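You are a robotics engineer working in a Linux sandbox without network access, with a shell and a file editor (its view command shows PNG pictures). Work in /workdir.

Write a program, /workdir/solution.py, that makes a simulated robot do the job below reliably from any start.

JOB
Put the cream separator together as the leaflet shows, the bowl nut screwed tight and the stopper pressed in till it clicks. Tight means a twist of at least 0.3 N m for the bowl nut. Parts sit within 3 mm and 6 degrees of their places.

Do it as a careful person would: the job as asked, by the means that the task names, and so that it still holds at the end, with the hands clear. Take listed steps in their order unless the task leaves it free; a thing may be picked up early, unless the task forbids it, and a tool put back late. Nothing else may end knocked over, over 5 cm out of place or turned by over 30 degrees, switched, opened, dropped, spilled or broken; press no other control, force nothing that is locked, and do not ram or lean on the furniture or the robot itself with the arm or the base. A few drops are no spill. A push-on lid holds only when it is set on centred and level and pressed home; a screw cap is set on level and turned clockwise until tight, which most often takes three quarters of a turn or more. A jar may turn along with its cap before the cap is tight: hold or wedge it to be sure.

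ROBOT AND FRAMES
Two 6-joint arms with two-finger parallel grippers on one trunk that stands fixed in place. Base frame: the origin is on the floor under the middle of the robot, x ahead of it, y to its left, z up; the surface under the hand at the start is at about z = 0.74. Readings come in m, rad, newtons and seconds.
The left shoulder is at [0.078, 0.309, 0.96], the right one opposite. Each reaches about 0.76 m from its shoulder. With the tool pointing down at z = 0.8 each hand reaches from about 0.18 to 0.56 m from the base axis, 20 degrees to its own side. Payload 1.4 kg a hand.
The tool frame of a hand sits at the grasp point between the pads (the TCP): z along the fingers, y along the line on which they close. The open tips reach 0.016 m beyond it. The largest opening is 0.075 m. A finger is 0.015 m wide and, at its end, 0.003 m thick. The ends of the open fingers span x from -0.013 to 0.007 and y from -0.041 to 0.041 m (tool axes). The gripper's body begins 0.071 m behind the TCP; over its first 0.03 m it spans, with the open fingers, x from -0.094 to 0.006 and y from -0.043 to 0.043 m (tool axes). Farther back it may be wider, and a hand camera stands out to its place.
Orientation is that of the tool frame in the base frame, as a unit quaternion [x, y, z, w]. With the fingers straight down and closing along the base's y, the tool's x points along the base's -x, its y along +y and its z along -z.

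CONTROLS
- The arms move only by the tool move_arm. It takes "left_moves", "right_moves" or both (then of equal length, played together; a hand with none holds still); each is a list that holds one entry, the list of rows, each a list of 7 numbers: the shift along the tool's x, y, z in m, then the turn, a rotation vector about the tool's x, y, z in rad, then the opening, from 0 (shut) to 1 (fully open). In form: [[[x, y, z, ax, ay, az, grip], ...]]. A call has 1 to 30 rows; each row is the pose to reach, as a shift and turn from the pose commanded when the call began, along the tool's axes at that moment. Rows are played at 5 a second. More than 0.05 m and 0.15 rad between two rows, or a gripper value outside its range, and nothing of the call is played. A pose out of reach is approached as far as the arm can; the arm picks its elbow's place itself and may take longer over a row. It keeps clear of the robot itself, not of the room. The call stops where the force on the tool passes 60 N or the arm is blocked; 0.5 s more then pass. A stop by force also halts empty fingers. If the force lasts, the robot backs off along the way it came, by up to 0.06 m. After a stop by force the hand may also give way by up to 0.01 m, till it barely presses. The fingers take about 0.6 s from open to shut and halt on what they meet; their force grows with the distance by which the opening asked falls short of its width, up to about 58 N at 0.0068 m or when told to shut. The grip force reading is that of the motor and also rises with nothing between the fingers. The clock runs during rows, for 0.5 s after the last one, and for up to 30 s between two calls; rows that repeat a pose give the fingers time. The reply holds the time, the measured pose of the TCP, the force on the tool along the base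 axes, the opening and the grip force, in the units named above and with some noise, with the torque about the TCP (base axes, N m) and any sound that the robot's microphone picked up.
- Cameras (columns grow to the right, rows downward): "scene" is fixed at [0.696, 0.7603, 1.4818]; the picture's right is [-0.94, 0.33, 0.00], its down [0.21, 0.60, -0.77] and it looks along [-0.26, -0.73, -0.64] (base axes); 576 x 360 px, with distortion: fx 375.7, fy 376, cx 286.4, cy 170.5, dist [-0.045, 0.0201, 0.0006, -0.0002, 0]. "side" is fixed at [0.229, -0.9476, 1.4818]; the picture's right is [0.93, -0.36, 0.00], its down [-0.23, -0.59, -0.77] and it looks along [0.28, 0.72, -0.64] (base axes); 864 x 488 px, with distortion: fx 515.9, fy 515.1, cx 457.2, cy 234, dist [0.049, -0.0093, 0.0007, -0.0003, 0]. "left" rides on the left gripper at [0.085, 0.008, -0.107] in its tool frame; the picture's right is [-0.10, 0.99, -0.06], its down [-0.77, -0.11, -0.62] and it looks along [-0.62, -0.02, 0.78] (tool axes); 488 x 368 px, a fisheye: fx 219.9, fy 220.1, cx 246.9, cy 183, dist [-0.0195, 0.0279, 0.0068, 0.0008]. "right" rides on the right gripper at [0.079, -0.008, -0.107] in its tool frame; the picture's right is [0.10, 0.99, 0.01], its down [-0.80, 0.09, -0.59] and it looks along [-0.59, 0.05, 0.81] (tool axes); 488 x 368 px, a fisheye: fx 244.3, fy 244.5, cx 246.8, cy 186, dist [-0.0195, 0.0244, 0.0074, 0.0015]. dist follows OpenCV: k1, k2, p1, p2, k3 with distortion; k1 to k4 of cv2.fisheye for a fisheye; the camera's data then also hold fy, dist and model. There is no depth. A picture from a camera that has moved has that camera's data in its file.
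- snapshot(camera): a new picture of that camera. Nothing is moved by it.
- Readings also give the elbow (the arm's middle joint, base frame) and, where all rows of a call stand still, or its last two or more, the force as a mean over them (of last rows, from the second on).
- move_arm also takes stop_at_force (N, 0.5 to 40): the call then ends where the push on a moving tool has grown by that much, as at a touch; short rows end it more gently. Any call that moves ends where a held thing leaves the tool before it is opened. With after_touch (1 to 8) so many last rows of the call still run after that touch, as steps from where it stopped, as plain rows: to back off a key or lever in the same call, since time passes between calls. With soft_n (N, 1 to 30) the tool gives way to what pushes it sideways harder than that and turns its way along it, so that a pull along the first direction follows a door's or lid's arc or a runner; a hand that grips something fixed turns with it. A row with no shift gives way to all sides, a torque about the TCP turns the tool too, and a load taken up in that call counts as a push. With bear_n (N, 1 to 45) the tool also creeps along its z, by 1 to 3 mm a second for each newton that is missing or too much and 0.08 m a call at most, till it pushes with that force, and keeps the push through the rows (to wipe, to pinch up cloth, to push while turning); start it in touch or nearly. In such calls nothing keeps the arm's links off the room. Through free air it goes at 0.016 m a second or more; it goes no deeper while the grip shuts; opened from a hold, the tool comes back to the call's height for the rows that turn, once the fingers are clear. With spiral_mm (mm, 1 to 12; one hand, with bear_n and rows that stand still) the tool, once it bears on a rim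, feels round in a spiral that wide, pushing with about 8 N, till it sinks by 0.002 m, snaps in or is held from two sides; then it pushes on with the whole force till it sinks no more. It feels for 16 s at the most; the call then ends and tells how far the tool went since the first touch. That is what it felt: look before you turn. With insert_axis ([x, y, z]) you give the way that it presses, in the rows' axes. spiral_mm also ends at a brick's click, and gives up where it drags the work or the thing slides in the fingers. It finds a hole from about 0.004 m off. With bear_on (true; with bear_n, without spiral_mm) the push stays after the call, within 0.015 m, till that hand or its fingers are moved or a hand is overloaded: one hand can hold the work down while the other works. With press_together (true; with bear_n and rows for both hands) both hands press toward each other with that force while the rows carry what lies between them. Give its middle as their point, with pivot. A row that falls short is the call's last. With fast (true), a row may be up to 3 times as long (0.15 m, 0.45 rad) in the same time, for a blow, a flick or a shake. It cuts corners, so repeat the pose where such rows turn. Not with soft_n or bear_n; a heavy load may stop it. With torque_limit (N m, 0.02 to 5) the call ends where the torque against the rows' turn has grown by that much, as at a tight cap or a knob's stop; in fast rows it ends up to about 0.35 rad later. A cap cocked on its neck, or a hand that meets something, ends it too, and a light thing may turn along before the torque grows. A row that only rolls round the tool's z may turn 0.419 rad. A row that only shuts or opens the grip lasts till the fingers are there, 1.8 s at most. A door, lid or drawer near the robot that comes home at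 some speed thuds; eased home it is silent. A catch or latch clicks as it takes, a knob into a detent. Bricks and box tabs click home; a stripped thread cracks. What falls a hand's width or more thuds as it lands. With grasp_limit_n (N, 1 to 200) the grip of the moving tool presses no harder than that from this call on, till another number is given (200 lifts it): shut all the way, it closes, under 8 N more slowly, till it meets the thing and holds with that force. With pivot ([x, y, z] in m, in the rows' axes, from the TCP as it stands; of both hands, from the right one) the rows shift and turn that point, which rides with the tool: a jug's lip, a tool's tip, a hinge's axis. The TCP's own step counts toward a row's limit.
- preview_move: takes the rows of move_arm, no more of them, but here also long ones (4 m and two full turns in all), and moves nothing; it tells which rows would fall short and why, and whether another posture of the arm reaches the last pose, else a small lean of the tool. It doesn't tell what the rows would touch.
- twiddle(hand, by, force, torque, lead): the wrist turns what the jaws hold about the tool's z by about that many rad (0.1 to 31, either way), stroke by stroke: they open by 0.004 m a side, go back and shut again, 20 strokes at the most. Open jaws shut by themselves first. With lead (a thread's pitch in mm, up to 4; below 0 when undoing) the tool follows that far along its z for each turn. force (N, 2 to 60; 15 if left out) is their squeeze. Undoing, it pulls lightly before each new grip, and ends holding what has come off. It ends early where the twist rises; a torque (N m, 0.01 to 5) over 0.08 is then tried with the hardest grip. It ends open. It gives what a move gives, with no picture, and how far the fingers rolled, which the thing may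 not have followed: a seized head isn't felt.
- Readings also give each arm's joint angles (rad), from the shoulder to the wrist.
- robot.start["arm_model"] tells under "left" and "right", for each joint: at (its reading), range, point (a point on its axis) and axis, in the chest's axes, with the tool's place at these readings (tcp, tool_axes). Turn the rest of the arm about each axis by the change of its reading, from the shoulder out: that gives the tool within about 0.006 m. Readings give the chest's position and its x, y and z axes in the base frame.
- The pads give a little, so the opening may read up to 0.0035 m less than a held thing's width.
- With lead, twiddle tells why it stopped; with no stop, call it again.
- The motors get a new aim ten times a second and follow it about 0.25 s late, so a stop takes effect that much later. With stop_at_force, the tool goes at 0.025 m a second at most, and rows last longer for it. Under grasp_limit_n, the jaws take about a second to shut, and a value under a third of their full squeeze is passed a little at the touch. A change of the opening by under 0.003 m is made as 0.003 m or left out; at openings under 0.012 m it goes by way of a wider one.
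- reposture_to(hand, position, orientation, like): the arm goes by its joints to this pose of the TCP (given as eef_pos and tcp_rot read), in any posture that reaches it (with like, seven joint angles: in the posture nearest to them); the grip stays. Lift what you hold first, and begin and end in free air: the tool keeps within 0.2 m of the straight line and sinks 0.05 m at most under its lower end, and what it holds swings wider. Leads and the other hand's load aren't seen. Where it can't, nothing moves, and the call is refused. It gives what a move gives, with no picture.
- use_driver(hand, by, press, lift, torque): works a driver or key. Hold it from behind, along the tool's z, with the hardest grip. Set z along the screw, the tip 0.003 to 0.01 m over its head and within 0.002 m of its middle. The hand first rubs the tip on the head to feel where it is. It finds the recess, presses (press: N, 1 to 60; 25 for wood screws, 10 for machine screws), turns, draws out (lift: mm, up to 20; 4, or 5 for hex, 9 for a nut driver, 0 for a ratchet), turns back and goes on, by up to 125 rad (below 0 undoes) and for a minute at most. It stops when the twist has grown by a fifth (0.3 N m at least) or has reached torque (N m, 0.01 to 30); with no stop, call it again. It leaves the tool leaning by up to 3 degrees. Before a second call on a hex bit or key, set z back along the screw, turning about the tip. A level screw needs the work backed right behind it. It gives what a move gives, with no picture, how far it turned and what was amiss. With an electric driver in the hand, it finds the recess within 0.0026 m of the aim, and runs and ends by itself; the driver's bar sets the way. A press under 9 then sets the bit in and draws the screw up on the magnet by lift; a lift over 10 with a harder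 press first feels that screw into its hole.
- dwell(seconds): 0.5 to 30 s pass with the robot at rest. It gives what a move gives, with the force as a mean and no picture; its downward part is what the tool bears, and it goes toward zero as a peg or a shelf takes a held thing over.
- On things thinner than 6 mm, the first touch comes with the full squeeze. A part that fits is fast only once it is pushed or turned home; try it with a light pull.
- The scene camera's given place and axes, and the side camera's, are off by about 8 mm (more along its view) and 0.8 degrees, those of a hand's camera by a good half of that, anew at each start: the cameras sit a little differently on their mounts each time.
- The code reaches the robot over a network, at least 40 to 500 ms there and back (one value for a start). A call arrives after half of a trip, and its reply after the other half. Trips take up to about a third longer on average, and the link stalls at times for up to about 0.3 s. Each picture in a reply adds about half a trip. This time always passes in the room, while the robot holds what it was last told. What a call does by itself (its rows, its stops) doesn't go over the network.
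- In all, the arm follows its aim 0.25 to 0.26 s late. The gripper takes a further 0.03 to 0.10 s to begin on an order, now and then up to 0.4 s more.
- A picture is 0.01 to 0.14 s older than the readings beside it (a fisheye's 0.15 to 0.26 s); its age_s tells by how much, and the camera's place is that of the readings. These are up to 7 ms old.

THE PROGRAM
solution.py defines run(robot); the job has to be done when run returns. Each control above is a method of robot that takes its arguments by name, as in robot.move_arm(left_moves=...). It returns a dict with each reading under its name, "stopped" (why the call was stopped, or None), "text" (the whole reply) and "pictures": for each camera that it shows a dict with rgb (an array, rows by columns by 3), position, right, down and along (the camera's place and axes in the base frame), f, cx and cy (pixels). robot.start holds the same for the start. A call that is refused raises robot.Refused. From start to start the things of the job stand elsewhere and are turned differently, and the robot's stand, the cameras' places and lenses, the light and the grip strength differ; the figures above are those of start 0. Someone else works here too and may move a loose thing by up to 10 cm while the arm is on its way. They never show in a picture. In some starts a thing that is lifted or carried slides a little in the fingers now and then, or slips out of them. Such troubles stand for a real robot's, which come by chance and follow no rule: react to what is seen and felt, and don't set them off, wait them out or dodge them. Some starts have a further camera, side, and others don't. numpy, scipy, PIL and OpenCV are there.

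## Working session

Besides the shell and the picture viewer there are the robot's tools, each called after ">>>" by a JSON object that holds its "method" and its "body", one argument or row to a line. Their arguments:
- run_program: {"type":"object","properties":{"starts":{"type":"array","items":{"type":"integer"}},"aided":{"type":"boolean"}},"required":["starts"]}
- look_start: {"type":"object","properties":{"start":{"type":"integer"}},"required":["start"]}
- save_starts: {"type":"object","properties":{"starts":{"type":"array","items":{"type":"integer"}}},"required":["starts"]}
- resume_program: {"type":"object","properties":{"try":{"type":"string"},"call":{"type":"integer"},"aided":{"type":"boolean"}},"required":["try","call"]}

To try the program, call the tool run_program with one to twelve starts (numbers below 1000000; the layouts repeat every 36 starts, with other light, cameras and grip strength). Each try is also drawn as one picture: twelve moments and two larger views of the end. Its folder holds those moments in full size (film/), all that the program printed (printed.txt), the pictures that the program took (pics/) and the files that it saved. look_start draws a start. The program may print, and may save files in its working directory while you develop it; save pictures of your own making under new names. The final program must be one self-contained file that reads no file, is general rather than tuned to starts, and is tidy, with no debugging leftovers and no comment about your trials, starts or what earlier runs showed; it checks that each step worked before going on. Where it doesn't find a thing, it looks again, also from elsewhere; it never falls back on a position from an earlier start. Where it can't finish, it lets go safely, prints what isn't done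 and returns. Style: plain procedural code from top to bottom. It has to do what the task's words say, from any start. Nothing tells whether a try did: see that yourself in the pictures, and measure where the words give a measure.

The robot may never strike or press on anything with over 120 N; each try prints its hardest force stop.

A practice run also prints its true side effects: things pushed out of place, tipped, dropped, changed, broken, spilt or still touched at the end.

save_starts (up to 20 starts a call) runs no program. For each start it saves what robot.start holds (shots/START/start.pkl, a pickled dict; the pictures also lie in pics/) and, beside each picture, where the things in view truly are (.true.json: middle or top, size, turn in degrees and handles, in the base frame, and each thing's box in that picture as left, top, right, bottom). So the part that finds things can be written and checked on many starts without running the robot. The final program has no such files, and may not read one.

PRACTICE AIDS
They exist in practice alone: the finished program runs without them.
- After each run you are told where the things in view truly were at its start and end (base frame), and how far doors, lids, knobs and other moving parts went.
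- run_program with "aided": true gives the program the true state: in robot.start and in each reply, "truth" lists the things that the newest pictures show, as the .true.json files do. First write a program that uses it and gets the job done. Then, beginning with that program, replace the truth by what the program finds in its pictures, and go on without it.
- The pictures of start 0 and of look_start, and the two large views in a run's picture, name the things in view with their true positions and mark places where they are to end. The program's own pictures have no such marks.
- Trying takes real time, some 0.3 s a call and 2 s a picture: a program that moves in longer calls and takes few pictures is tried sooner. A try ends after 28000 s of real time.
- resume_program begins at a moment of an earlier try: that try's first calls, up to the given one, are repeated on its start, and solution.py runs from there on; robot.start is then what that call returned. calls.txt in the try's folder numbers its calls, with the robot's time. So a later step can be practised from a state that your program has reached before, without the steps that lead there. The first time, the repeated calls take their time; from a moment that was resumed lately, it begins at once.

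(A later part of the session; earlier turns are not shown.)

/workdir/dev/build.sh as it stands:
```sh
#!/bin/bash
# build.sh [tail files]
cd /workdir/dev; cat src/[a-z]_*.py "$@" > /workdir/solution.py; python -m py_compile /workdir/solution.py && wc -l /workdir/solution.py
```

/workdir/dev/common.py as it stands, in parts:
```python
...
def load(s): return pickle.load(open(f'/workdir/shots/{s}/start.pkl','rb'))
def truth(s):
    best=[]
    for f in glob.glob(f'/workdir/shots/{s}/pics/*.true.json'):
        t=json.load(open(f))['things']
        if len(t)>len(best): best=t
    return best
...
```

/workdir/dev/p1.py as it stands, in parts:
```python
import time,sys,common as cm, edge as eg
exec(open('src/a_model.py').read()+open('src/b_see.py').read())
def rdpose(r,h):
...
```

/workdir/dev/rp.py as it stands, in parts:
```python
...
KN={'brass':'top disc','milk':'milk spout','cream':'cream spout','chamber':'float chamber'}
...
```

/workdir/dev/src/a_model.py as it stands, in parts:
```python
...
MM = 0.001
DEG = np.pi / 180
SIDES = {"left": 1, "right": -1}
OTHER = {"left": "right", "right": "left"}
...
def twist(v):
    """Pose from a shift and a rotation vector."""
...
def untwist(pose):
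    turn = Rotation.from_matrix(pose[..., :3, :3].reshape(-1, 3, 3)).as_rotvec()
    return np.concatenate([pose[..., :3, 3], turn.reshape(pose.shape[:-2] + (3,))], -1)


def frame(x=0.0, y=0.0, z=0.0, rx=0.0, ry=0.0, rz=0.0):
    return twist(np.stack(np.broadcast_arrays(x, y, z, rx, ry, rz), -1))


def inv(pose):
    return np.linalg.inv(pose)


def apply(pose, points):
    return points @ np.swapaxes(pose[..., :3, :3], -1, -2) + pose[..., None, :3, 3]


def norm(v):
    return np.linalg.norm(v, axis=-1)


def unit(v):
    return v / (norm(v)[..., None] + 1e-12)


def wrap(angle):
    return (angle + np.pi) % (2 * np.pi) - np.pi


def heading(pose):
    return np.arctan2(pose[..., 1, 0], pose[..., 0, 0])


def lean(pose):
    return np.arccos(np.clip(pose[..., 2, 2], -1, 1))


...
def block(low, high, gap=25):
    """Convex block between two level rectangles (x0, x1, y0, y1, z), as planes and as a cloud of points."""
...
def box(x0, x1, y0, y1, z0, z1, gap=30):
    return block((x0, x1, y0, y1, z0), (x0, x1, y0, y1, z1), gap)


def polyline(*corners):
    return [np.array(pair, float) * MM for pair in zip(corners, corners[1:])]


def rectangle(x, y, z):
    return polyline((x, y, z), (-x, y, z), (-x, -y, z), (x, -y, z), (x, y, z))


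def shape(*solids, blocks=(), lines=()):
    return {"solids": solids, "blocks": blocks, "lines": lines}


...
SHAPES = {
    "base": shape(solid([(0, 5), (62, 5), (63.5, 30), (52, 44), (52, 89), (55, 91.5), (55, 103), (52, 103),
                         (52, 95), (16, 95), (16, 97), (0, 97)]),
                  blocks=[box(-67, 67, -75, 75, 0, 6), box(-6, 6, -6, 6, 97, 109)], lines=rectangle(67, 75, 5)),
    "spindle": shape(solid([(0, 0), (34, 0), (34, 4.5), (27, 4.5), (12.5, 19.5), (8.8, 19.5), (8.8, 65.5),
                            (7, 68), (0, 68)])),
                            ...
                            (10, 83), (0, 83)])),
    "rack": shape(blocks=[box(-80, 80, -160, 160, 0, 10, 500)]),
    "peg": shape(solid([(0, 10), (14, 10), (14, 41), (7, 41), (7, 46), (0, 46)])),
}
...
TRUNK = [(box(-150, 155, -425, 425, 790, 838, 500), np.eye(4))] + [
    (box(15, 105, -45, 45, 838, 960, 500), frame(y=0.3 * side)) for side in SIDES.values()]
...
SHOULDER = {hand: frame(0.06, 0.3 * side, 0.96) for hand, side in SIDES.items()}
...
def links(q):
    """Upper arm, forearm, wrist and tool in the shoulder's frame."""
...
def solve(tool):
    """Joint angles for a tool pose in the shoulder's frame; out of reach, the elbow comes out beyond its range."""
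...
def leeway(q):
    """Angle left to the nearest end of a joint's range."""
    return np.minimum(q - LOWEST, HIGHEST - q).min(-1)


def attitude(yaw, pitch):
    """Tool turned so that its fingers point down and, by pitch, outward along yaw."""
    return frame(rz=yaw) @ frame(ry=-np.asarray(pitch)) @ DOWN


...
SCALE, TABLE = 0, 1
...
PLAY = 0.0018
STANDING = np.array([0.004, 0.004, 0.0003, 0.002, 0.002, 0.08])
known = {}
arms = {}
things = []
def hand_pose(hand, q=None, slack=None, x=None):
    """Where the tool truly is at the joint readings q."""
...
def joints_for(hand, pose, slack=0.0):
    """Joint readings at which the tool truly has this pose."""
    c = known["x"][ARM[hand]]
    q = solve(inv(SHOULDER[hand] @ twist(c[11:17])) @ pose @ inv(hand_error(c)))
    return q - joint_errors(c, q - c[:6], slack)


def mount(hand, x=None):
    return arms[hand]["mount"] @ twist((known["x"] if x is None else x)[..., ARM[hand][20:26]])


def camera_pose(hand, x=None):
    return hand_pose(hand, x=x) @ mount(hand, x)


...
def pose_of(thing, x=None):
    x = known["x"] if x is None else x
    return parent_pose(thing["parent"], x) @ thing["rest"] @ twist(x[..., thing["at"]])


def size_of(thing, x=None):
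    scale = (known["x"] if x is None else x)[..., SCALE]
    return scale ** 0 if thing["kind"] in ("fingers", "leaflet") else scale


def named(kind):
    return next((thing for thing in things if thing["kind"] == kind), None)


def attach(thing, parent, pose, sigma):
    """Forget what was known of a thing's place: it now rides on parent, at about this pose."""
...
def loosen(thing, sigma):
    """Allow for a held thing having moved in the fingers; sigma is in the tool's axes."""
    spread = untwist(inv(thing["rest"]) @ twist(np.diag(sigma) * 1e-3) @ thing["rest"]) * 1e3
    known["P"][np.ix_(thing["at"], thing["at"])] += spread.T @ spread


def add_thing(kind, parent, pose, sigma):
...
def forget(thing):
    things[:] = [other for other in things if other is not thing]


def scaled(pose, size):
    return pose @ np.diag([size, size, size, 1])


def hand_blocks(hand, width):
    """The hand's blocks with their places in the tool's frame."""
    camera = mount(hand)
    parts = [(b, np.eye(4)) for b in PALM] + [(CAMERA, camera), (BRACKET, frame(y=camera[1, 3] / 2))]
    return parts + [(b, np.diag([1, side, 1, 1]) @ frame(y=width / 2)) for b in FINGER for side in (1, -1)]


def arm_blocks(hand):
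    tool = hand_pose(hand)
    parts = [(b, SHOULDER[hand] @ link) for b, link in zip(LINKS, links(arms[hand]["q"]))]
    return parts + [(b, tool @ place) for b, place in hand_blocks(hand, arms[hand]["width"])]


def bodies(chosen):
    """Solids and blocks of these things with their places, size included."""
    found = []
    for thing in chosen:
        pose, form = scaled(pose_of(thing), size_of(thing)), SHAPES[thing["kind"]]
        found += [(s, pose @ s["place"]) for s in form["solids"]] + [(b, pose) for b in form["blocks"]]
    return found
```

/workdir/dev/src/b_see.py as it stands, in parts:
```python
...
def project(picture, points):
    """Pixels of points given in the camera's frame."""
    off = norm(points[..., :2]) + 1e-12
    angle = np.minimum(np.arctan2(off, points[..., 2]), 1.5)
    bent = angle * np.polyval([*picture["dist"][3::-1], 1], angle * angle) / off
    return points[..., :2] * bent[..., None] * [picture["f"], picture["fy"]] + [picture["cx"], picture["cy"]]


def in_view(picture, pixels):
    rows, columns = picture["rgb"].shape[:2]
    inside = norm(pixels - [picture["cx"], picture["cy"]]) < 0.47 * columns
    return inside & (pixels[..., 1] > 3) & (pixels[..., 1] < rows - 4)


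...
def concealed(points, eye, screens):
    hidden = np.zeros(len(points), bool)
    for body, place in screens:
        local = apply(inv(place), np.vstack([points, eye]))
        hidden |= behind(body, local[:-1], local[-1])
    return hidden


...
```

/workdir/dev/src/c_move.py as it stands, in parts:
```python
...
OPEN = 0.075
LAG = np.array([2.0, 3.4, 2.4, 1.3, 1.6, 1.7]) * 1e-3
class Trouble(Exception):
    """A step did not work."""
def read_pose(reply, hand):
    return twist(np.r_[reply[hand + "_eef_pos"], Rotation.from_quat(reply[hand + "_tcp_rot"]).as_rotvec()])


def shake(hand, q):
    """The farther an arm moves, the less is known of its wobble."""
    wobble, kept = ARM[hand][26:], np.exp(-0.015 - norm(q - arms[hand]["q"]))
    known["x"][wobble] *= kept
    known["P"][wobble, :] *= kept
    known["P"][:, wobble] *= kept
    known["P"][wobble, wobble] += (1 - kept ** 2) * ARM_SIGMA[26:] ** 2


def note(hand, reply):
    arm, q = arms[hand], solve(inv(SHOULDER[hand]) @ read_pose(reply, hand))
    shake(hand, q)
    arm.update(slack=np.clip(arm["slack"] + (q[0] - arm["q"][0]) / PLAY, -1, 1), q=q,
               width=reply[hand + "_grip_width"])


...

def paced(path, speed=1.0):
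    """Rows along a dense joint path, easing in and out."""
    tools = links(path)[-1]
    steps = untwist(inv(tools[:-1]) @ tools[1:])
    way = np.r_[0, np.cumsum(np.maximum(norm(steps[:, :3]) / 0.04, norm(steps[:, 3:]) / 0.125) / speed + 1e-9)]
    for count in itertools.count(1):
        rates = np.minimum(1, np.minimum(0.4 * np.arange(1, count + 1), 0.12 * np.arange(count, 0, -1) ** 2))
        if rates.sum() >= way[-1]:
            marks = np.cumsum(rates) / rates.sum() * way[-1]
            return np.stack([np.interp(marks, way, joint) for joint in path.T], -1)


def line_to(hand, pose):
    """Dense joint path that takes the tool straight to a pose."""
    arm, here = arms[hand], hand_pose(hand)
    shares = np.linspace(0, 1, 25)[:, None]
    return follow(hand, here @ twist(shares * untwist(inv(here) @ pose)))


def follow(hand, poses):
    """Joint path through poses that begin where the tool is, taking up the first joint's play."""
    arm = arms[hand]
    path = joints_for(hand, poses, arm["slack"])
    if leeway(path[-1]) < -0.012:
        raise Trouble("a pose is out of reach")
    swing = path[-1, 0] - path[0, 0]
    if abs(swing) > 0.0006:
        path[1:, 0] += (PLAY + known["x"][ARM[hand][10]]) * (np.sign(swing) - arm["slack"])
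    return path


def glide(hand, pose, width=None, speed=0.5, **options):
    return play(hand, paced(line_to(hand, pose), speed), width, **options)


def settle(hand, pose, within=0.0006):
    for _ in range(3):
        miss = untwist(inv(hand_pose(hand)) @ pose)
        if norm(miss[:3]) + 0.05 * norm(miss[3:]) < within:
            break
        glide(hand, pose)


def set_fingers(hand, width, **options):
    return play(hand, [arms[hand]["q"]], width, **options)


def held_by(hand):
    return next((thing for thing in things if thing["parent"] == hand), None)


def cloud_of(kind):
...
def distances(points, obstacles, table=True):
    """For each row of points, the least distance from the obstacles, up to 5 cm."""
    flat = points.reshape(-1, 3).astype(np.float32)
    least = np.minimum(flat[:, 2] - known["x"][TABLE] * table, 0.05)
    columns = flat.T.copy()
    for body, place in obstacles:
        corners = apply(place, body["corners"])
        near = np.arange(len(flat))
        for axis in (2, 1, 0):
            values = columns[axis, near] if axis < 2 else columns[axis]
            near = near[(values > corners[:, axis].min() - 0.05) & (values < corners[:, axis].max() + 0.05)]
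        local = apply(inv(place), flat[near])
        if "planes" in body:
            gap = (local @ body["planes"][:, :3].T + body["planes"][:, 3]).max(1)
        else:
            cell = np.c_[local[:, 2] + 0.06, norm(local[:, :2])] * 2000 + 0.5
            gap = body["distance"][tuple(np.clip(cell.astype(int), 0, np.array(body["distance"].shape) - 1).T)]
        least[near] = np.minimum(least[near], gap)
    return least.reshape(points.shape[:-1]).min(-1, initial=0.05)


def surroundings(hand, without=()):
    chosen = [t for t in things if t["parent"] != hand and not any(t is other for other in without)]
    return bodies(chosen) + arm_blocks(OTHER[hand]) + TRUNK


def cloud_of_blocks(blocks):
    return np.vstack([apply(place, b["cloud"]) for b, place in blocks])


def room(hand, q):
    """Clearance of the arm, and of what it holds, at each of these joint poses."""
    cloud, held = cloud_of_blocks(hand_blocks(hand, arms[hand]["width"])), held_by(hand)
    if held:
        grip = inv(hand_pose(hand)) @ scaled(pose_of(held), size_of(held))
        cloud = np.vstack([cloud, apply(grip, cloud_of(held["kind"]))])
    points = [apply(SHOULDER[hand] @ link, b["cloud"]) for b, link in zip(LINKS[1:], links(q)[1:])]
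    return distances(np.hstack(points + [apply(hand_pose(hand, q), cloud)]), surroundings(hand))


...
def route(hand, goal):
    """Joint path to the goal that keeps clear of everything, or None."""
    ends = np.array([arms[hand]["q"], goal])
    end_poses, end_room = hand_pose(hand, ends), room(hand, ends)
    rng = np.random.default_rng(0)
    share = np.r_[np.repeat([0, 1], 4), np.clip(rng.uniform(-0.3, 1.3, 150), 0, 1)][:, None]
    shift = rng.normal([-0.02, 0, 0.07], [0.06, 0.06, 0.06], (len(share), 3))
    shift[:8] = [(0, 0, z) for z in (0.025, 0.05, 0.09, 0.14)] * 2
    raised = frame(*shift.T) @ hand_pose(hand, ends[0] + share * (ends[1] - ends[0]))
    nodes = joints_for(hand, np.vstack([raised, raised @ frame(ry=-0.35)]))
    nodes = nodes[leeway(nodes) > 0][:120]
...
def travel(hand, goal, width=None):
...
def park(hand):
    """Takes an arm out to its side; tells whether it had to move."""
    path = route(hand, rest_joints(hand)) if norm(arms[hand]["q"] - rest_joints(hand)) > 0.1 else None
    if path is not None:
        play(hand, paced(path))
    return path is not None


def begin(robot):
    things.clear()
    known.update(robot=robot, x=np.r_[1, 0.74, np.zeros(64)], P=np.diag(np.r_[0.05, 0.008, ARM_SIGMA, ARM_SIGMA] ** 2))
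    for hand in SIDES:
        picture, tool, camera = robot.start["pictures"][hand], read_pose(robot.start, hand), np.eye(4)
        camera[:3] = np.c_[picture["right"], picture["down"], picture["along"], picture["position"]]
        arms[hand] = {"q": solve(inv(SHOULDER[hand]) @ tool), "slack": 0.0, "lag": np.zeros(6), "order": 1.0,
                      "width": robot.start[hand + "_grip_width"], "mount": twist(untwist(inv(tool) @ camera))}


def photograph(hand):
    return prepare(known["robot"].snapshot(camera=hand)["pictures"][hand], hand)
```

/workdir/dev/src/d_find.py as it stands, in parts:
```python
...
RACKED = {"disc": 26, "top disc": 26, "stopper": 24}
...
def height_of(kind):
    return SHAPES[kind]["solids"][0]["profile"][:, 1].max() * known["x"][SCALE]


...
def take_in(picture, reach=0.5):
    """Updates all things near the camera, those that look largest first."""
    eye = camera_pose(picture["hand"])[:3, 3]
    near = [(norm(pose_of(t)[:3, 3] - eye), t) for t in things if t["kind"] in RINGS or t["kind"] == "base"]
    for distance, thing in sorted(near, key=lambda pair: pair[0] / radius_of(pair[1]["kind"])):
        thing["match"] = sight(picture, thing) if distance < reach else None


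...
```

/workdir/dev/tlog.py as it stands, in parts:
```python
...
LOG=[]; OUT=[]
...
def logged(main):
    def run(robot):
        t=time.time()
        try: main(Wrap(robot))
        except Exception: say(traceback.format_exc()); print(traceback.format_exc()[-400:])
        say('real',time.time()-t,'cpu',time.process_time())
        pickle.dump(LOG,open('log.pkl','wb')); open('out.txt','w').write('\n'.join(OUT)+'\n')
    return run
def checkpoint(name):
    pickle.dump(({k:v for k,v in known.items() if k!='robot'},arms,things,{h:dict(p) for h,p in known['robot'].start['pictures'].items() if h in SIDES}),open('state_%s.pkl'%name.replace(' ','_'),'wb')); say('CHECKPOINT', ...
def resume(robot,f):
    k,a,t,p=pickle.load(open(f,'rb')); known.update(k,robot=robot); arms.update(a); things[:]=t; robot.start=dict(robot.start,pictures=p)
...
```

View /workdir/pics/a.png

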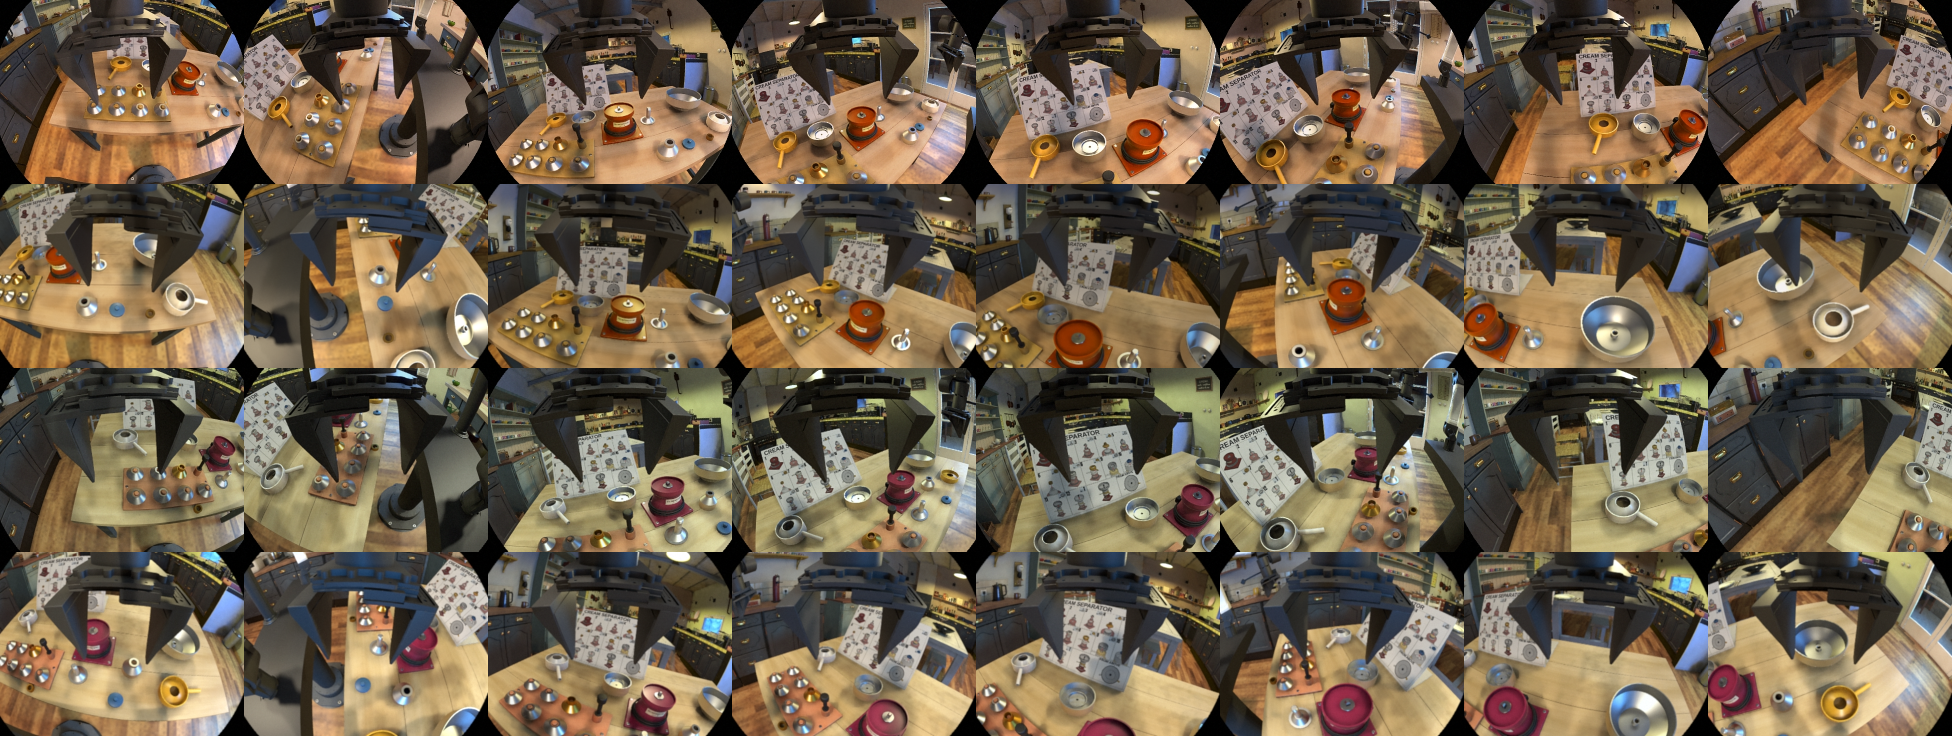

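```bash
cd /workdir/dev; python - <<'E'
import re
f='src/a_model.py'; s=open(f).read()
s=s.replace('''    "rack": shape(blocks=[box(-80, 80, -160, 160, 0, 10, 500)]),
''','''    "rack": shape(blocks=[box(-80, 80, -160, 160, 0, 10, 500)], lines=rectangle(80, 160, 10)),
    "leaflet": shape(blocks=[block((0, 20, -200, 200, 0), (143, 163, -200, 200, 248), 500)],
                     lines=polyline((0, 200, 2), (0, -200, 2), (143, -200, 248), (143, 200, 248), (0, 200, 2))),
''')
open(f,'w').write(s)
f='src/c_move.py'; s=open(f).read()
a=s.index('def note('); b=s.index('def paced(')
s=s[:a]+'''def note(reply):
    for hand, arm in arms.items():
        q = solve(inv(SHOULDER[hand]) @ read_pose(reply, hand))
        shake(hand, q)
        arm.update(slack=np.clip(arm["slack"] + (q[0] - arm["q"][0]) / PLAY, -1, 1), q=q,
                   width=reply[hand + "_grip_width"])


def play(hand, path, width=None, hold=1, touching=False, **options):
    """Runs through joint poses, one a row, aiming ahead of each joint by what its friction makes it lag.

    In free air the place where the arm comes to rest counts as its aim, which takes up its sag. In touch the aim
    is remembered, so that the next move takes the push off again.
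    """
    arm = arms[hand]
    arm["order"] = arm["order"] if width is None else float(np.clip(width / OPEN, 0, 1))
    for first in range(0, len(path), 30 - hold):
        piece = np.array(path[first:first + 30 - hold])
        steps = np.diff(np.vstack([arm["aim"], piece]), axis=0)
        aims, run_up, slack = [arm["aim"] + arm["lag"]], np.zeros(6), arm["slack"]
        for q, step in zip(piece, steps):
            run_up = np.clip(run_up + step, -0.0008, 0.0008)
            arm["lag"] = np.where(abs(run_up) > 0.0007, LAG * np.sign(run_up), arm["lag"])
            slack = np.clip(slack + step[0] / PLAY, -1, 1)
            aims.append(q + arm["lag"])
        tools = links(np.array(aims + aims[-1:] * hold))[-1]
        rows = [[*map(float, row), arm["order"]] for row in untwist(inv(tools[0]) @ tools[1:]).round(6)]
        reply = known["robot"].move_arm(**{hand + "_moves": [rows]}, **options)
        note(reply)
        arm["aim"] = piece[-1] if touching and not reply["stopped"] else arm["q"]
        if reply["stopped"]:
            if options:
                break
            raise Trouble("the %s arm was stopped: %s" % (hand, reply["stopped"]))
        if abs(steps[:, 0]).sum() > 0.03:
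            arm["slack"] = slack
    return reply


'''+s[b:]
a=s.index('def line_to('); b=s.index('def follow(')
s=s[:a]+'''def aimed_pose(hand):
    return hand_pose(hand, arms[hand]["aim"])


'''+s[b:]
a=s.index('def glide('); b=s.index('def settle(')
s=s[:a]+'''def sweep(hand, poses, speed=0.5, **options):
    """Takes the tool through these poses; the other arm gives way first if need be."""
    path = follow(hand, poses)
    if room(hand, path[::4], arm_blocks(OTHER[hand]), table=False).min() < 0.02:
        park(OTHER[hand])
    return play(hand, paced(path, speed), **options)


def glide(hand, pose, speed=0.5, **options):
    here = aimed_pose(hand)
    return sweep(hand, here @ twist(np.linspace(0, 1, 25)[:, None] * untwist(inv(here) @ pose)), speed, **options)


'''+s[b:]
s=s.replace('''    return play(hand, [arms[hand]["q"]], width, **options)''','''    return play(hand, [arms[hand]["aim"]], width, touching=True, **options)''')
s=s.replace('def room(hand, q):','def room(hand, q, obstacles=None, table=True):')
s=s.replace("apply(hand_pose(hand, q), cloud)]), surroundings(hand))","apply(hand_pose(hand, q), cloud)]), obstacles or surroundings(hand), table)")
s=s.replace('''    least = np.minimum(flat[:, 2] - known["x"][TABLE] * table, 0.05)''','''    least = np.minimum(flat[:, 2] - known["x"][TABLE] * table, 0.05)''')
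s=s.replace('ends = np.array([arms[hand]["q"], goal])','ends = np.array([arms[hand]["aim"], goal])')
s=s.replace('''        arms[hand] = {"q": solve(inv(SHOULDER[hand]) @ tool), "slack": 0.0, "lag": np.zeros(6), "order": 1.0,''','''        q = solve(inv(SHOULDER[hand]) @ tool)
        arms[hand] = {"q": q, "aim": q, "slack": 0.0, "lag": np.zeros(6), "order": 1.0,''')
s=s.replace("np.exp(-0.015 - norm(q - arms[hand][\"q\"]))","np.exp(-0.008 - norm(q - arms[hand][\"q\"]))")
open(f,'w').write(s)
E
cat > src/e_handle.py <<'E'


# ---------------------------------------------------------------- choosing grips and views

# Ways to hold each part: offset from its axis, height of the fingertips, width there, and room left for the approach.
GRIPS = {"spindle": [(0, 36, 17.6, 24)], "disc": [(0, -7, 58, 20)], "top disc": [(0, 19, 23.6, 24)],
         "hood": [(0, 43.5, 32, 24)], "nut": [(0, 3, 29, 24)], "float": [(0, 11, 14, 18)],
         "milk spout": [(53.4, 30, 3.2, 7), (-53.4, 30, 3.2, 7)],
         "cream spout": [(53.4, 18, 3.2, 10), (-53.4, 18, 3.2, 10)],
         "float chamber": [(53.4, 27, 3.2, 18), (-53.4, 27, 3.2, 18)],
         "hopper": [(0, 12, 22.6, 22), (98.4, 54, 3.2, 20), (-98.4, 54, 3.2, 20)],
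         "stopper": [(0, 64, 23.6, 24)]}
# Where each part sits: the part that centres it, the height of its foot over that one's foot, the height over
# its seat at which it meets its guide, and for a spout the turn of its pipe against the base.
SEATS = {"spindle": ("base", 97, 12, None), "disc": ("spindle", 5.6, 47, None),
         "top disc": ("spindle", 5.6, 47, None), "hood": ("spindle", 4.5, 21, None),
         "nut": ("spindle", 57.5, 11, None), "milk spout": ("base", 96, 7, 110 * DEG),
         "cream spout": ("milk spout", 36, 7, -110 * DEG), "float chamber": ("cream spout", 23, 7, None),
         "float": ("float chamber", 19.5, 4, None), "hopper": ("float chamber", 39, 7, None),
         "stopper": ("hopper", 11, 14, None)}
DISC_PITCH = 2.8
SCREWED = ("spindle", "nut")
PITCHES = np.arange(-5, 71, 5) * DEG
TURNS = np.arange(0, 360, 7.5) * DEG


def mm(length):
    """A length on the separator, at its present size."""
    return length * MM * known["x"][SCALE]


def upright(pose):
    return frame(*pose[:3, 3], rz=heading(pose))


def stack():
    return [thing for thing in things if "base" in (thing["kind"], thing["parent"])]


def piled(kind):
    """How far the discs that are on already raise a part's seat."""
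    return mm(DISC_PITCH) * known["done"].count("disc") * ("disc" in kind)


def seat_of(kind):
    support, height, _, turn = SEATS[kind]
    place = pose_of(named(support))[:3, 3] + [0, 0, mm(height) + piled(kind)]
    return frame(*place, rz=heading(pose_of(named("base"))) + (turn or 0))


def entry_height(kind):
    return mm(SEATS[kind][2]) - piled(kind)


def clear_height(thing):
    """Height over its seat at which a part is clear of the separator."""
    tops = [pose_of(t)[2, 3] + height_of(t["kind"]) for t in stack() if t is not thing]
    return max(max(tops) - seat_of(thing["kind"])[2, 3], entry_height(thing["kind"])) + 0.014


def grip_pose(grip, pitch, turn):
    """The tool in the part's frame, with the middle of the fingertips' pads on the place that they hold."""
    drop = 0.0065 * np.cos(pitch) + 0.008 * np.sin(abs(pitch))
    pad = frame(rz=turn) @ frame(y=mm(grip[0]), z=mm(grip[1]) + drop) @ attitude(0, pitch)
    return pad @ frame(0.001, 0, -0.0095)


def opening(grip):
    return min(OPEN, mm(grip[2]) + grip[3] * MM)


def approach_height(kind, grip):
    """From how far over its grip the hand comes down on a part."""
    top = mm(25) if kind == "hopper" and not grip[0] else height_of(kind)
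    return top - mm(grip[1]) + 0.018


def ease(hand, tools, width, close_by, rise):
    """How easily a hand takes each tool pose, and that much higher: 1 is with ease, 0 or less not at all.

    The fingers may come near the table and the things in close_by.
    """
    flat = tools.reshape(-1, 4, 4)
    both = np.stack([flat, frame(z=rise) @ flat])
    q = joints_for(hand, both)
    result = np.minimum(leeway(q).min(0) / 0.25 - 0.1, 1)
    able = result > 0
    if able.any():
        blocks = hand_blocks(hand, width)
        body, fingers = (apply(both[:, able], cloud_of_blocks(part)) for part in (blocks[:4], blocks[4:]))
        far = bodies(t for t in things if t["parent"] not in SIDES and not any(t is c for c in close_by)) + TRUNK
        clear = np.minimum(distances(body, far + bodies(close_by)), distances(fingers, far, table=False)).min(0)
        result[able] = np.minimum(result[able], (clear - 0.003) / 0.014)
    result = np.where(result > 0, result * (1 - 0.12 * norm(q[0, :, 4:])), result)
    return result.reshape(tools.shape[:-2])


def fit_of_hand(hand, kind, grip):
    """For each pitch, how well the hand keeps off the part itself and off the chamber that a float goes into."""
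    blocks = hand_blocks(hand, opening(grip))
    walls = [(SHAPES[kind]["solids"][0], scaled(np.eye(4), known["x"][SCALE]))]
    if kind == "float":
        walls.append((SHAPES["float chamber"]["solids"][0], scaled(frame(z=-mm(SEATS[kind][1])), known["x"][SCALE])))
    points = apply(grip_pose(grip, PITCHES, 0), cloud_of_blocks(blocks[:4] + blocks[8:]))
    return np.clip((distances(points, walls, table=False) - 0.003) / 0.01, 0, 1)


def grip_ease(hand, kind, pose, close_by, rise):
    """The ease of every grip, pitch and turn for a part at a pose."""
    table = []
    for grip in GRIPS[kind]:
        tools = pose @ grip_pose(grip, PITCHES[:, None], TURNS)
        worth = fit_of_hand(hand, kind, grip) * (1 - 0.4 * abs(PITCHES - 15 * DEG)) * (1 - 0.006 * abs(grip[0]))
        off_pipe = abs(wrap(TURNS + np.sign(grip[0]) * np.pi / 2)) > 0.7 * ("spout" in kind) - 0.01
        reach = ease(hand, tools, opening(grip), close_by, max(rise, approach_height(kind, grip)))
        table.append(np.maximum(reach, 0) * worth[:, None] * off_pipe)
    return np.array(table)


def choose(thing):
    """The easiest way to take a part to its seat: hand, grip, pitch, the grip's turn, and the part's turn there.

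    A spout that cannot be turned far enough in one go is put down as near to its right turn as can be.
    """
    kind, options = thing["kind"], []
    beside = stack() if thing["parent"] == "base" else [t for t in things if t is thing or t["kind"] == "rack"]
    for hand in SIDES:
        here = grip_ease(hand, kind, upright(pose_of(thing)), beside, 0)
        there = grip_ease(hand, kind, seat_of(kind), stack() + [thing], clear_height(thing))
        if kind in SCREWED:
            strokes = np.minimum.accumulate([np.roll(there, k, 2) for k in range(14)])
            there = strokes[4:].mean(0)
        spins = wrap(TURNS - TURNS[:, None])
        both = 1 / (1 / (here[..., None] + 1e-9) + 1 / (there[:, :, None] + 1e-9))
        if "spout" in kind:
            both *= np.where(abs(spins) < 0.01, 1, 0.5 * np.exp(-abs(spins)))
        both *= 1 - 0.5 * norm(pose_of(thing)[:2, 3] - SHOULDER[hand][:2, 3])
        g, p, t, u = np.unravel_index(both.argmax(), both.shape)
        options.append((both[g, p, t, u], hand, GRIPS[kind][g], PITCHES[p], TURNS[t], spins[t, u]))
    say('choose', kind, [(round(float(o[0]), 2), o[1][0], o[2][0], round(o[3] / DEG), round(o[5] / DEG)) for o in options])
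    if max(options)[0] < 0.001:
        raise Trouble("neither hand can take the %s to its seat" % kind)
    return max(options)[1:]


def look(hand):
    picture = photograph(hand)
    take_in(picture)
    say('  look', hand, [(t['kind'][:7], round(float(t['match']), 2)) for t in things if t.get('match') is not None and (t['match'] < .2 or t['parent'] != 'table')])
    return picture


def view(hand, points, without=(), elevation=0.6):
    """Takes a free hand's camera to where it sees these points well, unless it does so already."""
    rng, middle, count = np.random.default_rng(0), points.mean(0), 1500
    ray = unit(np.c_[-rng.uniform(0.0, 0.45, count), rng.uniform(-0.35, 0.35, count), np.ones(count)])
    offset = mount(hand)[:3, 3] + ray * rng.uniform(0.16, 0.34, (count, 1))
    turned = attitude(rng.uniform(-2, 2, count), rng.uniform(-0.1, 1.4, count))
    q = joints_for(hand, frame(*middle) @ turned @ frame(*-offset.T))
    q = np.vstack([arms[hand]["q"], q[leeway(q) > 0.05][:300]])
    cameras = hand_pose(hand, q) @ mount(hand)
    towards, other = cameras[:, :3, 3] - middle, unit(camera_pose(OTHER[hand])[:2, 3] - middle[:2])
    merit = -4 * norm(towards) - 0.6 * abs(np.arcsin(unit(towards)[:, 2]) - elevation)
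    merit -= 0.6 * abs(unit(towards[:, :2]) @ other) * bool(held_by(OTHER[hand]))
    merit[0] += 0.25
    merit[room(hand, q) < np.r_[0.03, np.full(len(q) - 1, 0.045)]] = -np.inf
    screens = surroundings(hand, without)
    own, picture = hand_blocks(hand, arms[hand]["width"]), known["robot"].start["pictures"][hand]
    best = np.argsort(-merit)[:25]
    for k in best:
        fingers = [(b, hand_pose(hand, q[k]) @ place) for b, place in own]
        shown = in_view(picture, project(picture, apply(inv(cameras[k]), points)))
        merit[k] += 2 * np.mean(shown & ~concealed(points, cameras[k, :3, 3], screens + fingers))
    best = best[merit[best].argmax()]
    if best and np.isfinite(merit[best]):
        path = route(hand, q[best])
        if path is not None:
            play(hand, paced(path))


def view_thing(hand, thing, elevation=0.6):
    points = apply(scaled(pose_of(thing), size_of(thing)), cloud_of(thing["kind"]))
    view(hand, points[::len(points) // 30 + 1], [thing], elevation)
E
cat > src/f_fit.py <<'E'


# ---------------------------------------------------------------- picking and placing

IN_HAND = np.array([0.0015, 0.0005, 0.0015, 0.025, 0.05, 0.025])


def go(hand, pose, width=None):
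    goal = joints_for(hand, pose)
    if leeway(goal) < -0.012:
        raise Trouble("a pose is out of reach")
    if room(hand, goal[None], arm_blocks(OTHER[hand]), table=False)[0] < 0.03:
        park(OTHER[hand])
    travel(hand, goal, width)


def take_hold(thing, hand, grip, pitch, turn):
    kind, hold = thing["kind"], grip_pose(grip, pitch, turn)
    rise = frame(z=approach_height(kind, grip))
    go(hand, rise @ upright(pose_of(thing)) @ hold, opening(grip))
    look(hand)
    say('pick', kind, hand, thing["match"], untwist(inv(rise @ upright(pose_of(thing)) @ hold) @ hand_pose(hand)) * 1e3)
    settle(hand, rise @ upright(pose_of(thing)) @ hold, 0.15 * grip[3] * MM)
    glide(hand, frame(z=0.002) @ upright(pose_of(thing)) @ hold, 0.25)
    look(hand)
    say(' down', thing["match"], untwist(inv(upright(pose_of(thing)) @ hold) @ hand_pose(hand)) * 1e3)
    settle(hand, upright(pose_of(thing)) @ hold, 0.0012)
    say(' settled', untwist(inv(upright(pose_of(thing)) @ hold) @ hand_pose(hand)) * 1e3)
    reply = set_fingers(hand, 0)
    say(' shut', arms[hand]["width"], reply[hand + "_finger_force"], grip[2] * size_of(thing))
    if kind in RACKED and thing["parent"] == "table":
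        add_thing("peg", "table", frame(*pose_of(thing)[:2, 3], known["x"][TABLE]), STANDING)
    tool = hand_pose(hand)
    aside = (inv(tool) @ pose_of(thing) @ hold)[1, 3]
    attach(thing, hand, tool @ frame(y=-aside) @ inv(tool) @ pose_of(thing), np.zeros(6))
    loosen(thing, IN_HAND)


def lift(thing, height):
    hand = thing["parent"]
    glide(hand, frame(z=height) @ hand_pose(hand), 0.25)
    look(hand)
    say(' lifted', thing["match"], known["x"][thing["at"]] * 1e3, arms[hand]["width"], true_of(thing))


def over_seat(thing, height, spin):
    """The tool's pose that has the held thing at this height over its seat."""
    return seat_of(thing["kind"]) @ frame(z=height, rz=spin) @ inv(pose_of(thing)) @ hand_pose(thing["parent"])


def off_seat(thing):
    """A thing's shift from its seat, its lean and its turn."""
    pose = inv(seat_of(thing["kind"])) @ pose_of(thing)
    return np.r_[pose[:3, 3], lean(pose), heading(pose)]


def line_up(thing, spin):
    """Brings a held part to just over its guide, checked by both hands' cameras."""
    hand, entry = thing["parent"], entry_height(thing["kind"])
    go(hand, over_seat(thing, clear_height(thing), spin))
    loosen(thing, IN_HAND / 2)
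    look(hand)
    tell('above', thing)
    settle(hand, over_seat(thing, clear_height(thing), spin), 0.004)
    glide(hand, over_seat(thing, entry + 0.008, spin), 0.3)
    view_thing(OTHER[hand], thing)
    look(OTHER[hand])
    tell('other', thing)
    look(hand)
    tell('own', thing)
    settle(hand, over_seat(thing, entry + 0.003, spin), 0.001)
    tell('entry', thing)


def lower(thing, spin, height, push=0.008):
    """Lets a part down its guide to this height, feeling round if it catches on the way."""
    hand, entry = thing["parent"], entry_height(thing["kind"])
    for goal in sorted({max(entry - 0.008, height), height}, reverse=True):
        r = glide(hand, over_seat(thing, goal - push, spin), 0.15, touching=True)
        tell('lowered', thing, r)
        for radius in (0.003, 0.006, 0.009):
            if off_seat(thing)[2] > goal + 0.003:
                angle = np.linspace(0, 3 * np.pi, 49)
                reach = radius * np.minimum(1, np.minimum(angle, angle[::-1]) / 1.5)
                r = sweep(hand, frame(reach * np.cos(angle), reach * np.sin(angle)) @ aimed_pose(hand), 0.06, touching=True)
                tell('wiggled', thing, r)


def let_go(thing, grip):
    hand, kind = thing["parent"], thing["kind"]
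    glide(hand, hand_pose(hand), touching=True)
    pose = seat_of(kind) @ frame(rz=off_seat(thing)[4])
    set_fingers(hand, opening(grip))
    attach(thing, "base", pose, [0.0015, 0.0015, 0.003, 0.03, 0.03, 0.03])
    glide(hand, frame(z=approach_height(kind, grip)) @ hand_pose(hand), 0.3)
    look(hand)
    look(OTHER[hand])
    tell('released', thing)


def about(thing, angle):
    """A turn about the upright through a thing."""
    foot = frame(*pose_of(thing)[:3, 3])
    return foot @ frame(rz=angle) @ inv(foot)


def free_turn(hand, thing, way):
    """How far the hand can turn about a thing on the separator: anticlockwise if way is 1, clockwise if -1."""
    angles = way * np.arange(0, 125, 2.5) * DEG
    able = ease(hand, about(thing, angles) @ hand_pose(hand), 0.045, stack(), 0.004) > 0.05
    return angles[np.r_[able[1:], False].argmin()]


def turn_hand(hand, thing, angle, speed, **options):
    return sweep(hand, about(thing, np.linspace(0, angle, 33)) @ aimed_pose(hand), speed, **options)


def grip_anew(thing, grip):
    """Opens the fingers round a part that stands on the separator, turns back and grips it again."""
    hand, width = thing["parent"], arms[thing["parent"]]["width"]
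    glide(hand, hand_pose(hand), touching=True)
    hold = inv(pose_of(thing)) @ hand_pose(hand)
    set_fingers(hand, width + 0.016)
    attach(thing, "base", seat_of(thing["kind"]) @ frame(z=off_seat(thing)[2], rz=off_seat(thing)[4]), STANDING / 4)
    back = free_turn(hand, thing, 1)
    turn_hand(hand, thing, back, 1.0)
    thing["rest"] = thing["rest"] @ frame(rz=back)
    look(hand)
    settle(hand, pose_of(thing) @ hold, 0.001)
    set_fingers(hand, 0)
    say('anew', back / DEG, width, arms[hand]["width"])
    attach(thing, hand, pose_of(thing), np.zeros(6))
    loosen(thing, IN_HAND / 3)
E
cat >> tlog.py <<'E'
TN={'spindle':'spindle','disc':'cone','top disc':'brass','hood':'hood','nut':'nut','milk spout':'white','cream spout':'yellow','float chamber':'chamber','float':'blue','hopper':'hopper','stopper':'stopper'}
def true_thing(t):
    for e in LOG[::-1]:
        if e[0]=='snapshot' and t['kind'] in TN:
            T=[x for x in e[2].get('truth',[]) if TN[t['kind']] in x['name']]
            if T: return min(T,key=lambda x:norm(np.array(x['centre'])-pose_of(t)[:3,3]-[0,0,height_of(t['kind'])/2]))
def true_of(t):
    x=true_thing(t)
    if not x: return ''
    c=np.array(x['centre'][:2])-('spout' in t['kind'])*mm(36.6)*np.array([np.cos(x['yaw']*DEG),np.sin(x['yaw']*DEG)])
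    return 'T(%.0f %.0f %.0f yaw %.0f tilt %.0f)'%(*c*1e3,x['foot_top_z'][0]*1e3,x['yaw'],x['tilt'])
def tell(what,t,r=None):
    o=off_seat(t); h=t['parent']; e=''
    if r and h in SIDES: e='F%s M%s %s %s'%(r[h+'_contact_force'],r[h+'_torque'],r['stopped'] or '',' '.join(l for l in r['text'].split('\n') if not l.startswith(('left','right','chest','clock'))))
    say(' ',what,'%.1f %.1f %.1f lean %.1f turn %.1f'%(*o[:3]*1e3,*o[3:]/DEG),true_of(t) if LOG[-1][0]=='snapshot' else '',e)
np.set_printoptions(precision=1)
E
sed -i 's/known.update(robot=robot, x=np.r_\[1, 0.74, np.zeros(64)\], P=/known.update(robot=robot, done=[], x=np.r_[1, 0.74, np.zeros(64)],\n                 P=/' src/c_move.py
cat > q3.py <<'E'
exec(open('rp.py').read())
O=[]
def say(*a): O.append(a)
ORDER=['spindle']+['disc']*6+['top disc','hood','nut','milk spout','cream spout','float chamber','float','hopper','stopper']
def setup(s):
    R=types.SimpleNamespace(start=cm.load(s)); begin(R); tr=cm.truth(s); T,k=eg.things(tr); D=dict(T); yaw=(tr[-1]['yaw']+90)*DEG; z=D['hopper'][2]
    known['x'][:2]=k,z; S=frame(*D['stopper'][:2],z,rz=yaw)
    add_thing('base','table',S@frame(.075*k,-.145*k),STANDING); add_thing('rack','table',S@frame(-.0415*k,.1195*k),STANDING); add_thing('leaflet','table',S@frame(.275*k,.03),STANDING)
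    for (n,c),t in zip(T,tr): add_thing(KN.get(n,n),'table',frame(*c,rz=t['yaw']*DEG),STANDING)
if __name__=='__main__':
  for s in map(int,sys.argv[1:]):
    setup(s); o=[]
    for kind in ORDER:
        T=[t for t in things if t['kind']==kind and t['parent']=='table']
        if not T: o.append(kind+'?'); add_thing(kind,'base',seat_of(kind),STANDING); known['done'].append(kind); continue
        t=min(T,key=lambda t:pose_of(t)[0,3])
        try: choose(t)
        except Trouble: pass
        b=max(O[-1][2]); o.append('%s%s%d:%d%s%s'%(kind[0] if kind!='disc' else '',b[1].upper(),b[3],b[0]*100,'(%d)'%b[4] if 'spout' in kind and b[4] else '','w' if abs(b[2])>90 else ''))
        if kind in RACKED: add_thing("peg", "table", frame(*pose_of(t)[:2, 3], known["x"][TABLE]), STANDING)
        attach(t,'base',seat_of(kind),STANDING); known['done'].append(kind)
    print(s,*o,flush=True)
E
export OMP_NUM_THREADS=1; time (python q3.py $(seq 0 17) > o1.txt & python q3.py $(seq 18 35) > o2.txt; wait); cat o1.txt o2.txt
```

```text
0 sR45:27 R35:30 R35:30 L40:28 L40:28 L40:26 L40:28 tL45:30 hR40:32 nR45:27 mR45:12 cL50:2(-52) fL45:18 fR40:31 hR40:14 sR55:24
1 sR15:39 L30:36 R15:37 L30:34 L30:30 L30:35 L30:36 tR20:34 hR15:42 nR20:32 mL55:5(-22) cR15:25 fL30:21 fR15:37 hR20:36 sL50:28
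2 sR20:37 R35:32 L35:32 R35:30 L30:31 L30:34 L30:34 tL35:34 hR25:37 nR35:30 mR20:26 cL45:4(38) fR30:21 fR25:34 hR25:34 sR45:27
3 sR20:38 R35:28 R35:30 L35:24 L35:32 L15:38 L15:41 tL20:40 hR20:39 nL20:33 mR25:15 cL20:22 fL20:24 fL30:30 hR25:35 sL45:30
4 sL30:32 L30:35 L25:35 L20:38 L20:39 L20:37 L20:39 tL25:38 hR35:28 nL30:33 mR35:7(-15) cL20:24 fL25:22 fL30:35 hR35:30 sL45:30
5 sR15:36 R35:33 R30:32 R35:28 L25:31 L25:37 L25:38 tL25:38 hR20:39 nL30:31 mL40:17 cR15:28 fL25:23 fR25:33 hR20:36 sL45:30
6 sR35:32 L30:35 L30:35 L30:35 L30:35 L30:34 L30:35 tL35:34 hR30:34 nR40:26 mR25:23 cL50:4(-38) fL35:21 fR50:24 hR35:32 sL55:27
7 sR15:38 R30:34 R15:35 R30:32 L30:28 L30:35 L30:35 tL30:36 hR15:39 nR15:38 mL30:20 cR15:25 fL30:22 fR15:37 hR25:33 sL50:28
8 sR50:26 L40:31 L40:31 L40:31 L40:32 L40:28 L40:31 tL40:31 hR40:32 nR45:25 mR40:20 cL40:19 fL40:18 fR40:28 hR40:21 sL60:26
9 sR35:31 L30:27 L35:32 R25:32 R30:33 L35:33 L35:33 tL35:35 hR50:25 nR35:30 mR35:18 cL30:21 fL35:21 fL35:30 hR35:31 sL55:27
10 sR15:40 R35:28 R35:31 R35:31 R40:28 L40:31 L40:31 tR20:35 hR20:35 nR30:32 mL50:4(45) cR15:26 fL40:20 fR45:27 hR25:35 sR40:28
11 sR25:35 L-5:21 L-5:23 R30:32 R30:31 L15:41 L15:40 tL15:43 hL15:41 nL15:37 mR25:24 cL15:23 fL15:26 fL35:28 hR30:34 sL35:33
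12 sR15:34 R45:19 R35:28 R10:34 R20:35 R30:31 R15:36 tR15:38 hR15:42 nR15:40 mL25:22 cR15:25 fL25:24 fL30:32 hR15:38 sL45:30
13 sR15:38 R35:33 R35:32 L35:32 L35:32 L35:33 L35:33 tR20:35 hR20:39 nR40:26 mL40:18 cR15:25 fL40:20 fR20:37 hR25:35 sR40:28
14 sR15:37 R35:32 R30:32 L20:27 L15:35 L15:40 L15:41 tL20:40 hR20:39 nR15:37 mL20:21 cR15:27 fL20:23 fR25:33 hR20:38 sL40:32
15 sR15:40 R35:33 R30:33 R30:31 R45:18 L20:38 L20:38 tL20:41 hL25:34 nR15:39 mR15:25 cL20:23 fL20:24 fL25:33 hR20:35 sL40:32
16 sR15:38 R40:15 R30:26 R15:36 L20:34 L20:28 L20:33 tL15:39 hR20:35 nR15:39 mL15:25 cR40:20 fL20:25 fL50:11 hR25:33 sL40:31
17 sR30:34 L30:33 L30:28 L15:32 L20:36 L20:38 L20:38 tL20:40 hR30:34 nR30:33 mR50:7 cL20:22 fL20:25 fR40:27 hR30:34 sL40:30
18 sR35:30 L35:28 L35:31 L35:33 L35:33 L30:34 L20:38 tL25:38 hL30:35 nL25:34 mR55:18 cL30:4(52) fL25:23 fR35:28 hR35:26 sL50:28
19 sR40:30 L30:33 L30:35 L25:37 L25:38 L25:35 L25:36 tL30:35 hR35:28 nR50:7 mL30:21 cR30:21 fL30:22 fL30:36 hR35:31 sL50:28
20 sL25:36 R35:30 R35:32 L30:30 L30:26 L20:39 L20:39 tL25:38 hR25:35 nR35:28 mR30:23 cL35:5(-38) fL25:23 fR50:24 hR25:36 sL45:30
21 sR40:27 L30:27 L30:32 R25:34 R25:35 L30:35 L30:35 tL35:35 hR30:35 nR30:32 mR20:24 cL30:22 fL35:21 fR40:31 hR30:31 sL50:28
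22 sR35:32 R35:32 L35:33 L35:33 L35:33 L35:32 L35:34 tL35:34 hR30:35 nR35:28 mL50:3(-52) cR25:23 fL35:21 fR30:35 hR35:30 sL55:27
23 sL20:33 R35:32 R25:33 R40:28 L20:27 L15:40 L15:42 tL20:40 hR20:40 nL35:28 mL20:23 cR15:25 fL20:24 fR20:40 hR20:35 sL40:32
24 sR15:38 R35:32 R35:33 R30:33 R35:30 R30:32 R40:13 tR15:37 hR20:40 nR15:37 mL50:14 cR15:26 fR50:17 fR20:28 hR20:35 sR40:28
25 sR35:32 L35:33 L35:30 L30:31 L15:37 L20:38 L20:39 tL20:40 hR30:33 nL20:36 mL20:22 cR25:23 fL20:25 fR40:28 hR30:32 sL45:30
26 sR15:41 R30:34 R25:34 R25:33 R40:28 L30:35 L30:35 tR20:35 hR30:32 nL40:27 mL30:21 cR15:26 fR35:20 fR15:39 hR20:35 sL50:28
27 sR15:39 R35:30 L35:32 R35:31 L35:28 L35:33 L35:33 tR20:35 hL40:30 nR25:27 mL40:18 cR15:26 fL40:21 fR20:22 hR20:36 sR40:28
28 sR30:34 L35:19 R45:24 R30:31 R30:32 L15:41 L15:40 tL15:43 hR30:30 nL15:34 mL15:25 cR20:23 fL15:26 fR30:35 hR35:26 sL35:33
29 sR30:32 L40:28 L40:31 R35:31 R35:32 L40:31 L40:31 tL40:33 hR50:25 nR35:0 mL40:20 cR25:22 fL40:20 fR50:13 hR40:11w sR50:26
30 sL20:35 L30:34 L15:32 L15:32 L15:35 L15:40 L15:40 tL15:41 hL30:31 nL20:36 mR45:7(-15) cL15:25 fL20:25 fL20:38 hR40:25 sL40:32
31 sR15:40 R30:35 R25:35 R20:35 L40:31 R30:31 L40:32 tR15:37 hR30:32 nR15:39 mR15:25 cL50:7(7) fL45:19 fR40:32 hR20:36 sR40:27
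32 sR55:6 R45:19 R30:31 R15:37 L15:38 L15:39 L15:40 tL20:40 hR20:39 nR15:40 mR15:23 cL30:18 fL20:25 fR25:33 hR30:32 sL40:32
33 sR20:35 L-5:17 R40:28 R25:33 L15:36 L15:39 L15:39 tL15:42 hR25:36 nL15:39 mL15:25 cR15:26 fR40:19 fR35:34 hR25:34 sL35:32
34 sR10:40 R35:31 R35:33 R35:32 R30:30 R25:33 R40:25 tR15:38 hR15:38 nR35:31 mR15:26 cL45:17 fR35:20 fL50:18 hR15:36 sR40:28
35 sR15:40 R35:28 R35:31 R35:31 R45:26 L30:34 L30:34 tR15:37 hR15:23 nR20:34 mL35:21 cR25:22 fL35:22 fR20:37 hR25:33 sR40:27
real	0m57.655s
user	1m48.581s
sys	0m3.942s
```

```bash
cd /workdir/dev; cat >> tlog.py <<'E'
def patch():
    known.setdefault('done',[])
    for a in arms.values(): a.setdefault('aim',a['q'])
    if not named('rack'):
        k=known['x'][0]; S=frame(*pose_of(named('stopper'))[:2,3],known['x'][1],rz=heading(pose_of(named('base'))))
        add_thing('rack','table',S@frame(-.0415*k,.1195*k),STANDING); add_thing('leaflet','table',S@frame(.265*k,.03),STANDING)
E
cat > x8.py <<'E'
def finish(t):
    kind=t['kind']
    if 'disc' in kind:
        for o in stack():
            if o is not t and o['kind']=='disc': forget(o)
    attach(t,'base',seat_of(kind)@frame(z=off_seat(t)[2],rz=off_seat(t)[4]),[.0004,.0004,.0008,.003,.003,.02]); known['done'].append(kind); checkpoint(kind+str(len(known['done'])))
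def main(robot):
    resume(robot,'/workdir/runs/009_start3/state_survey.pkl'); patch()
    for kind in ['spindle']+['disc']*6+['top disc','hood','nut']:
        t=max([t for t in things if t['kind']==kind and t['parent']=='table'],key=lambda t:pose_of(t)[0,3])
        h,g,p,turn,spin=choose(t); take_hold(t,h,g,p,turn); lift(t,.035); line_up(t,spin)
        if kind=='nut': checkpoint('nut_above'); break
        if kind=='spindle':
            tell('set',t,glide(h,over_seat(t,-.002,spin),.15,touching=True))
            for k in range(3):
                a=free_turn(h,t,-1); say('free',a/DEG)
                for j in range(6):
                    r=turn_hand(h,t,a/6,.3,touching=True,torque_limit=.25); tell('turn',t,r)
                    if off_seat(t)[2]<.006: break
                if off_seat(t)[2]<.006: break
                grip_anew(t,g); tell('set',t,glide(h,frame(z=-.01)@hand_pose(h),.15,touching=True))
            look(h); tell('in',t); lower(t,off_seat(t)[4],0,.015)
        elif kind=='disc': lower(t,spin,.012,0)
        else: lower(t,spin,0)
        let_go(t,g); finish(t)
run=logged(main)
E
./build.sh tlog.py x8.py
```

```text
1390 /workdir/solution.py
```

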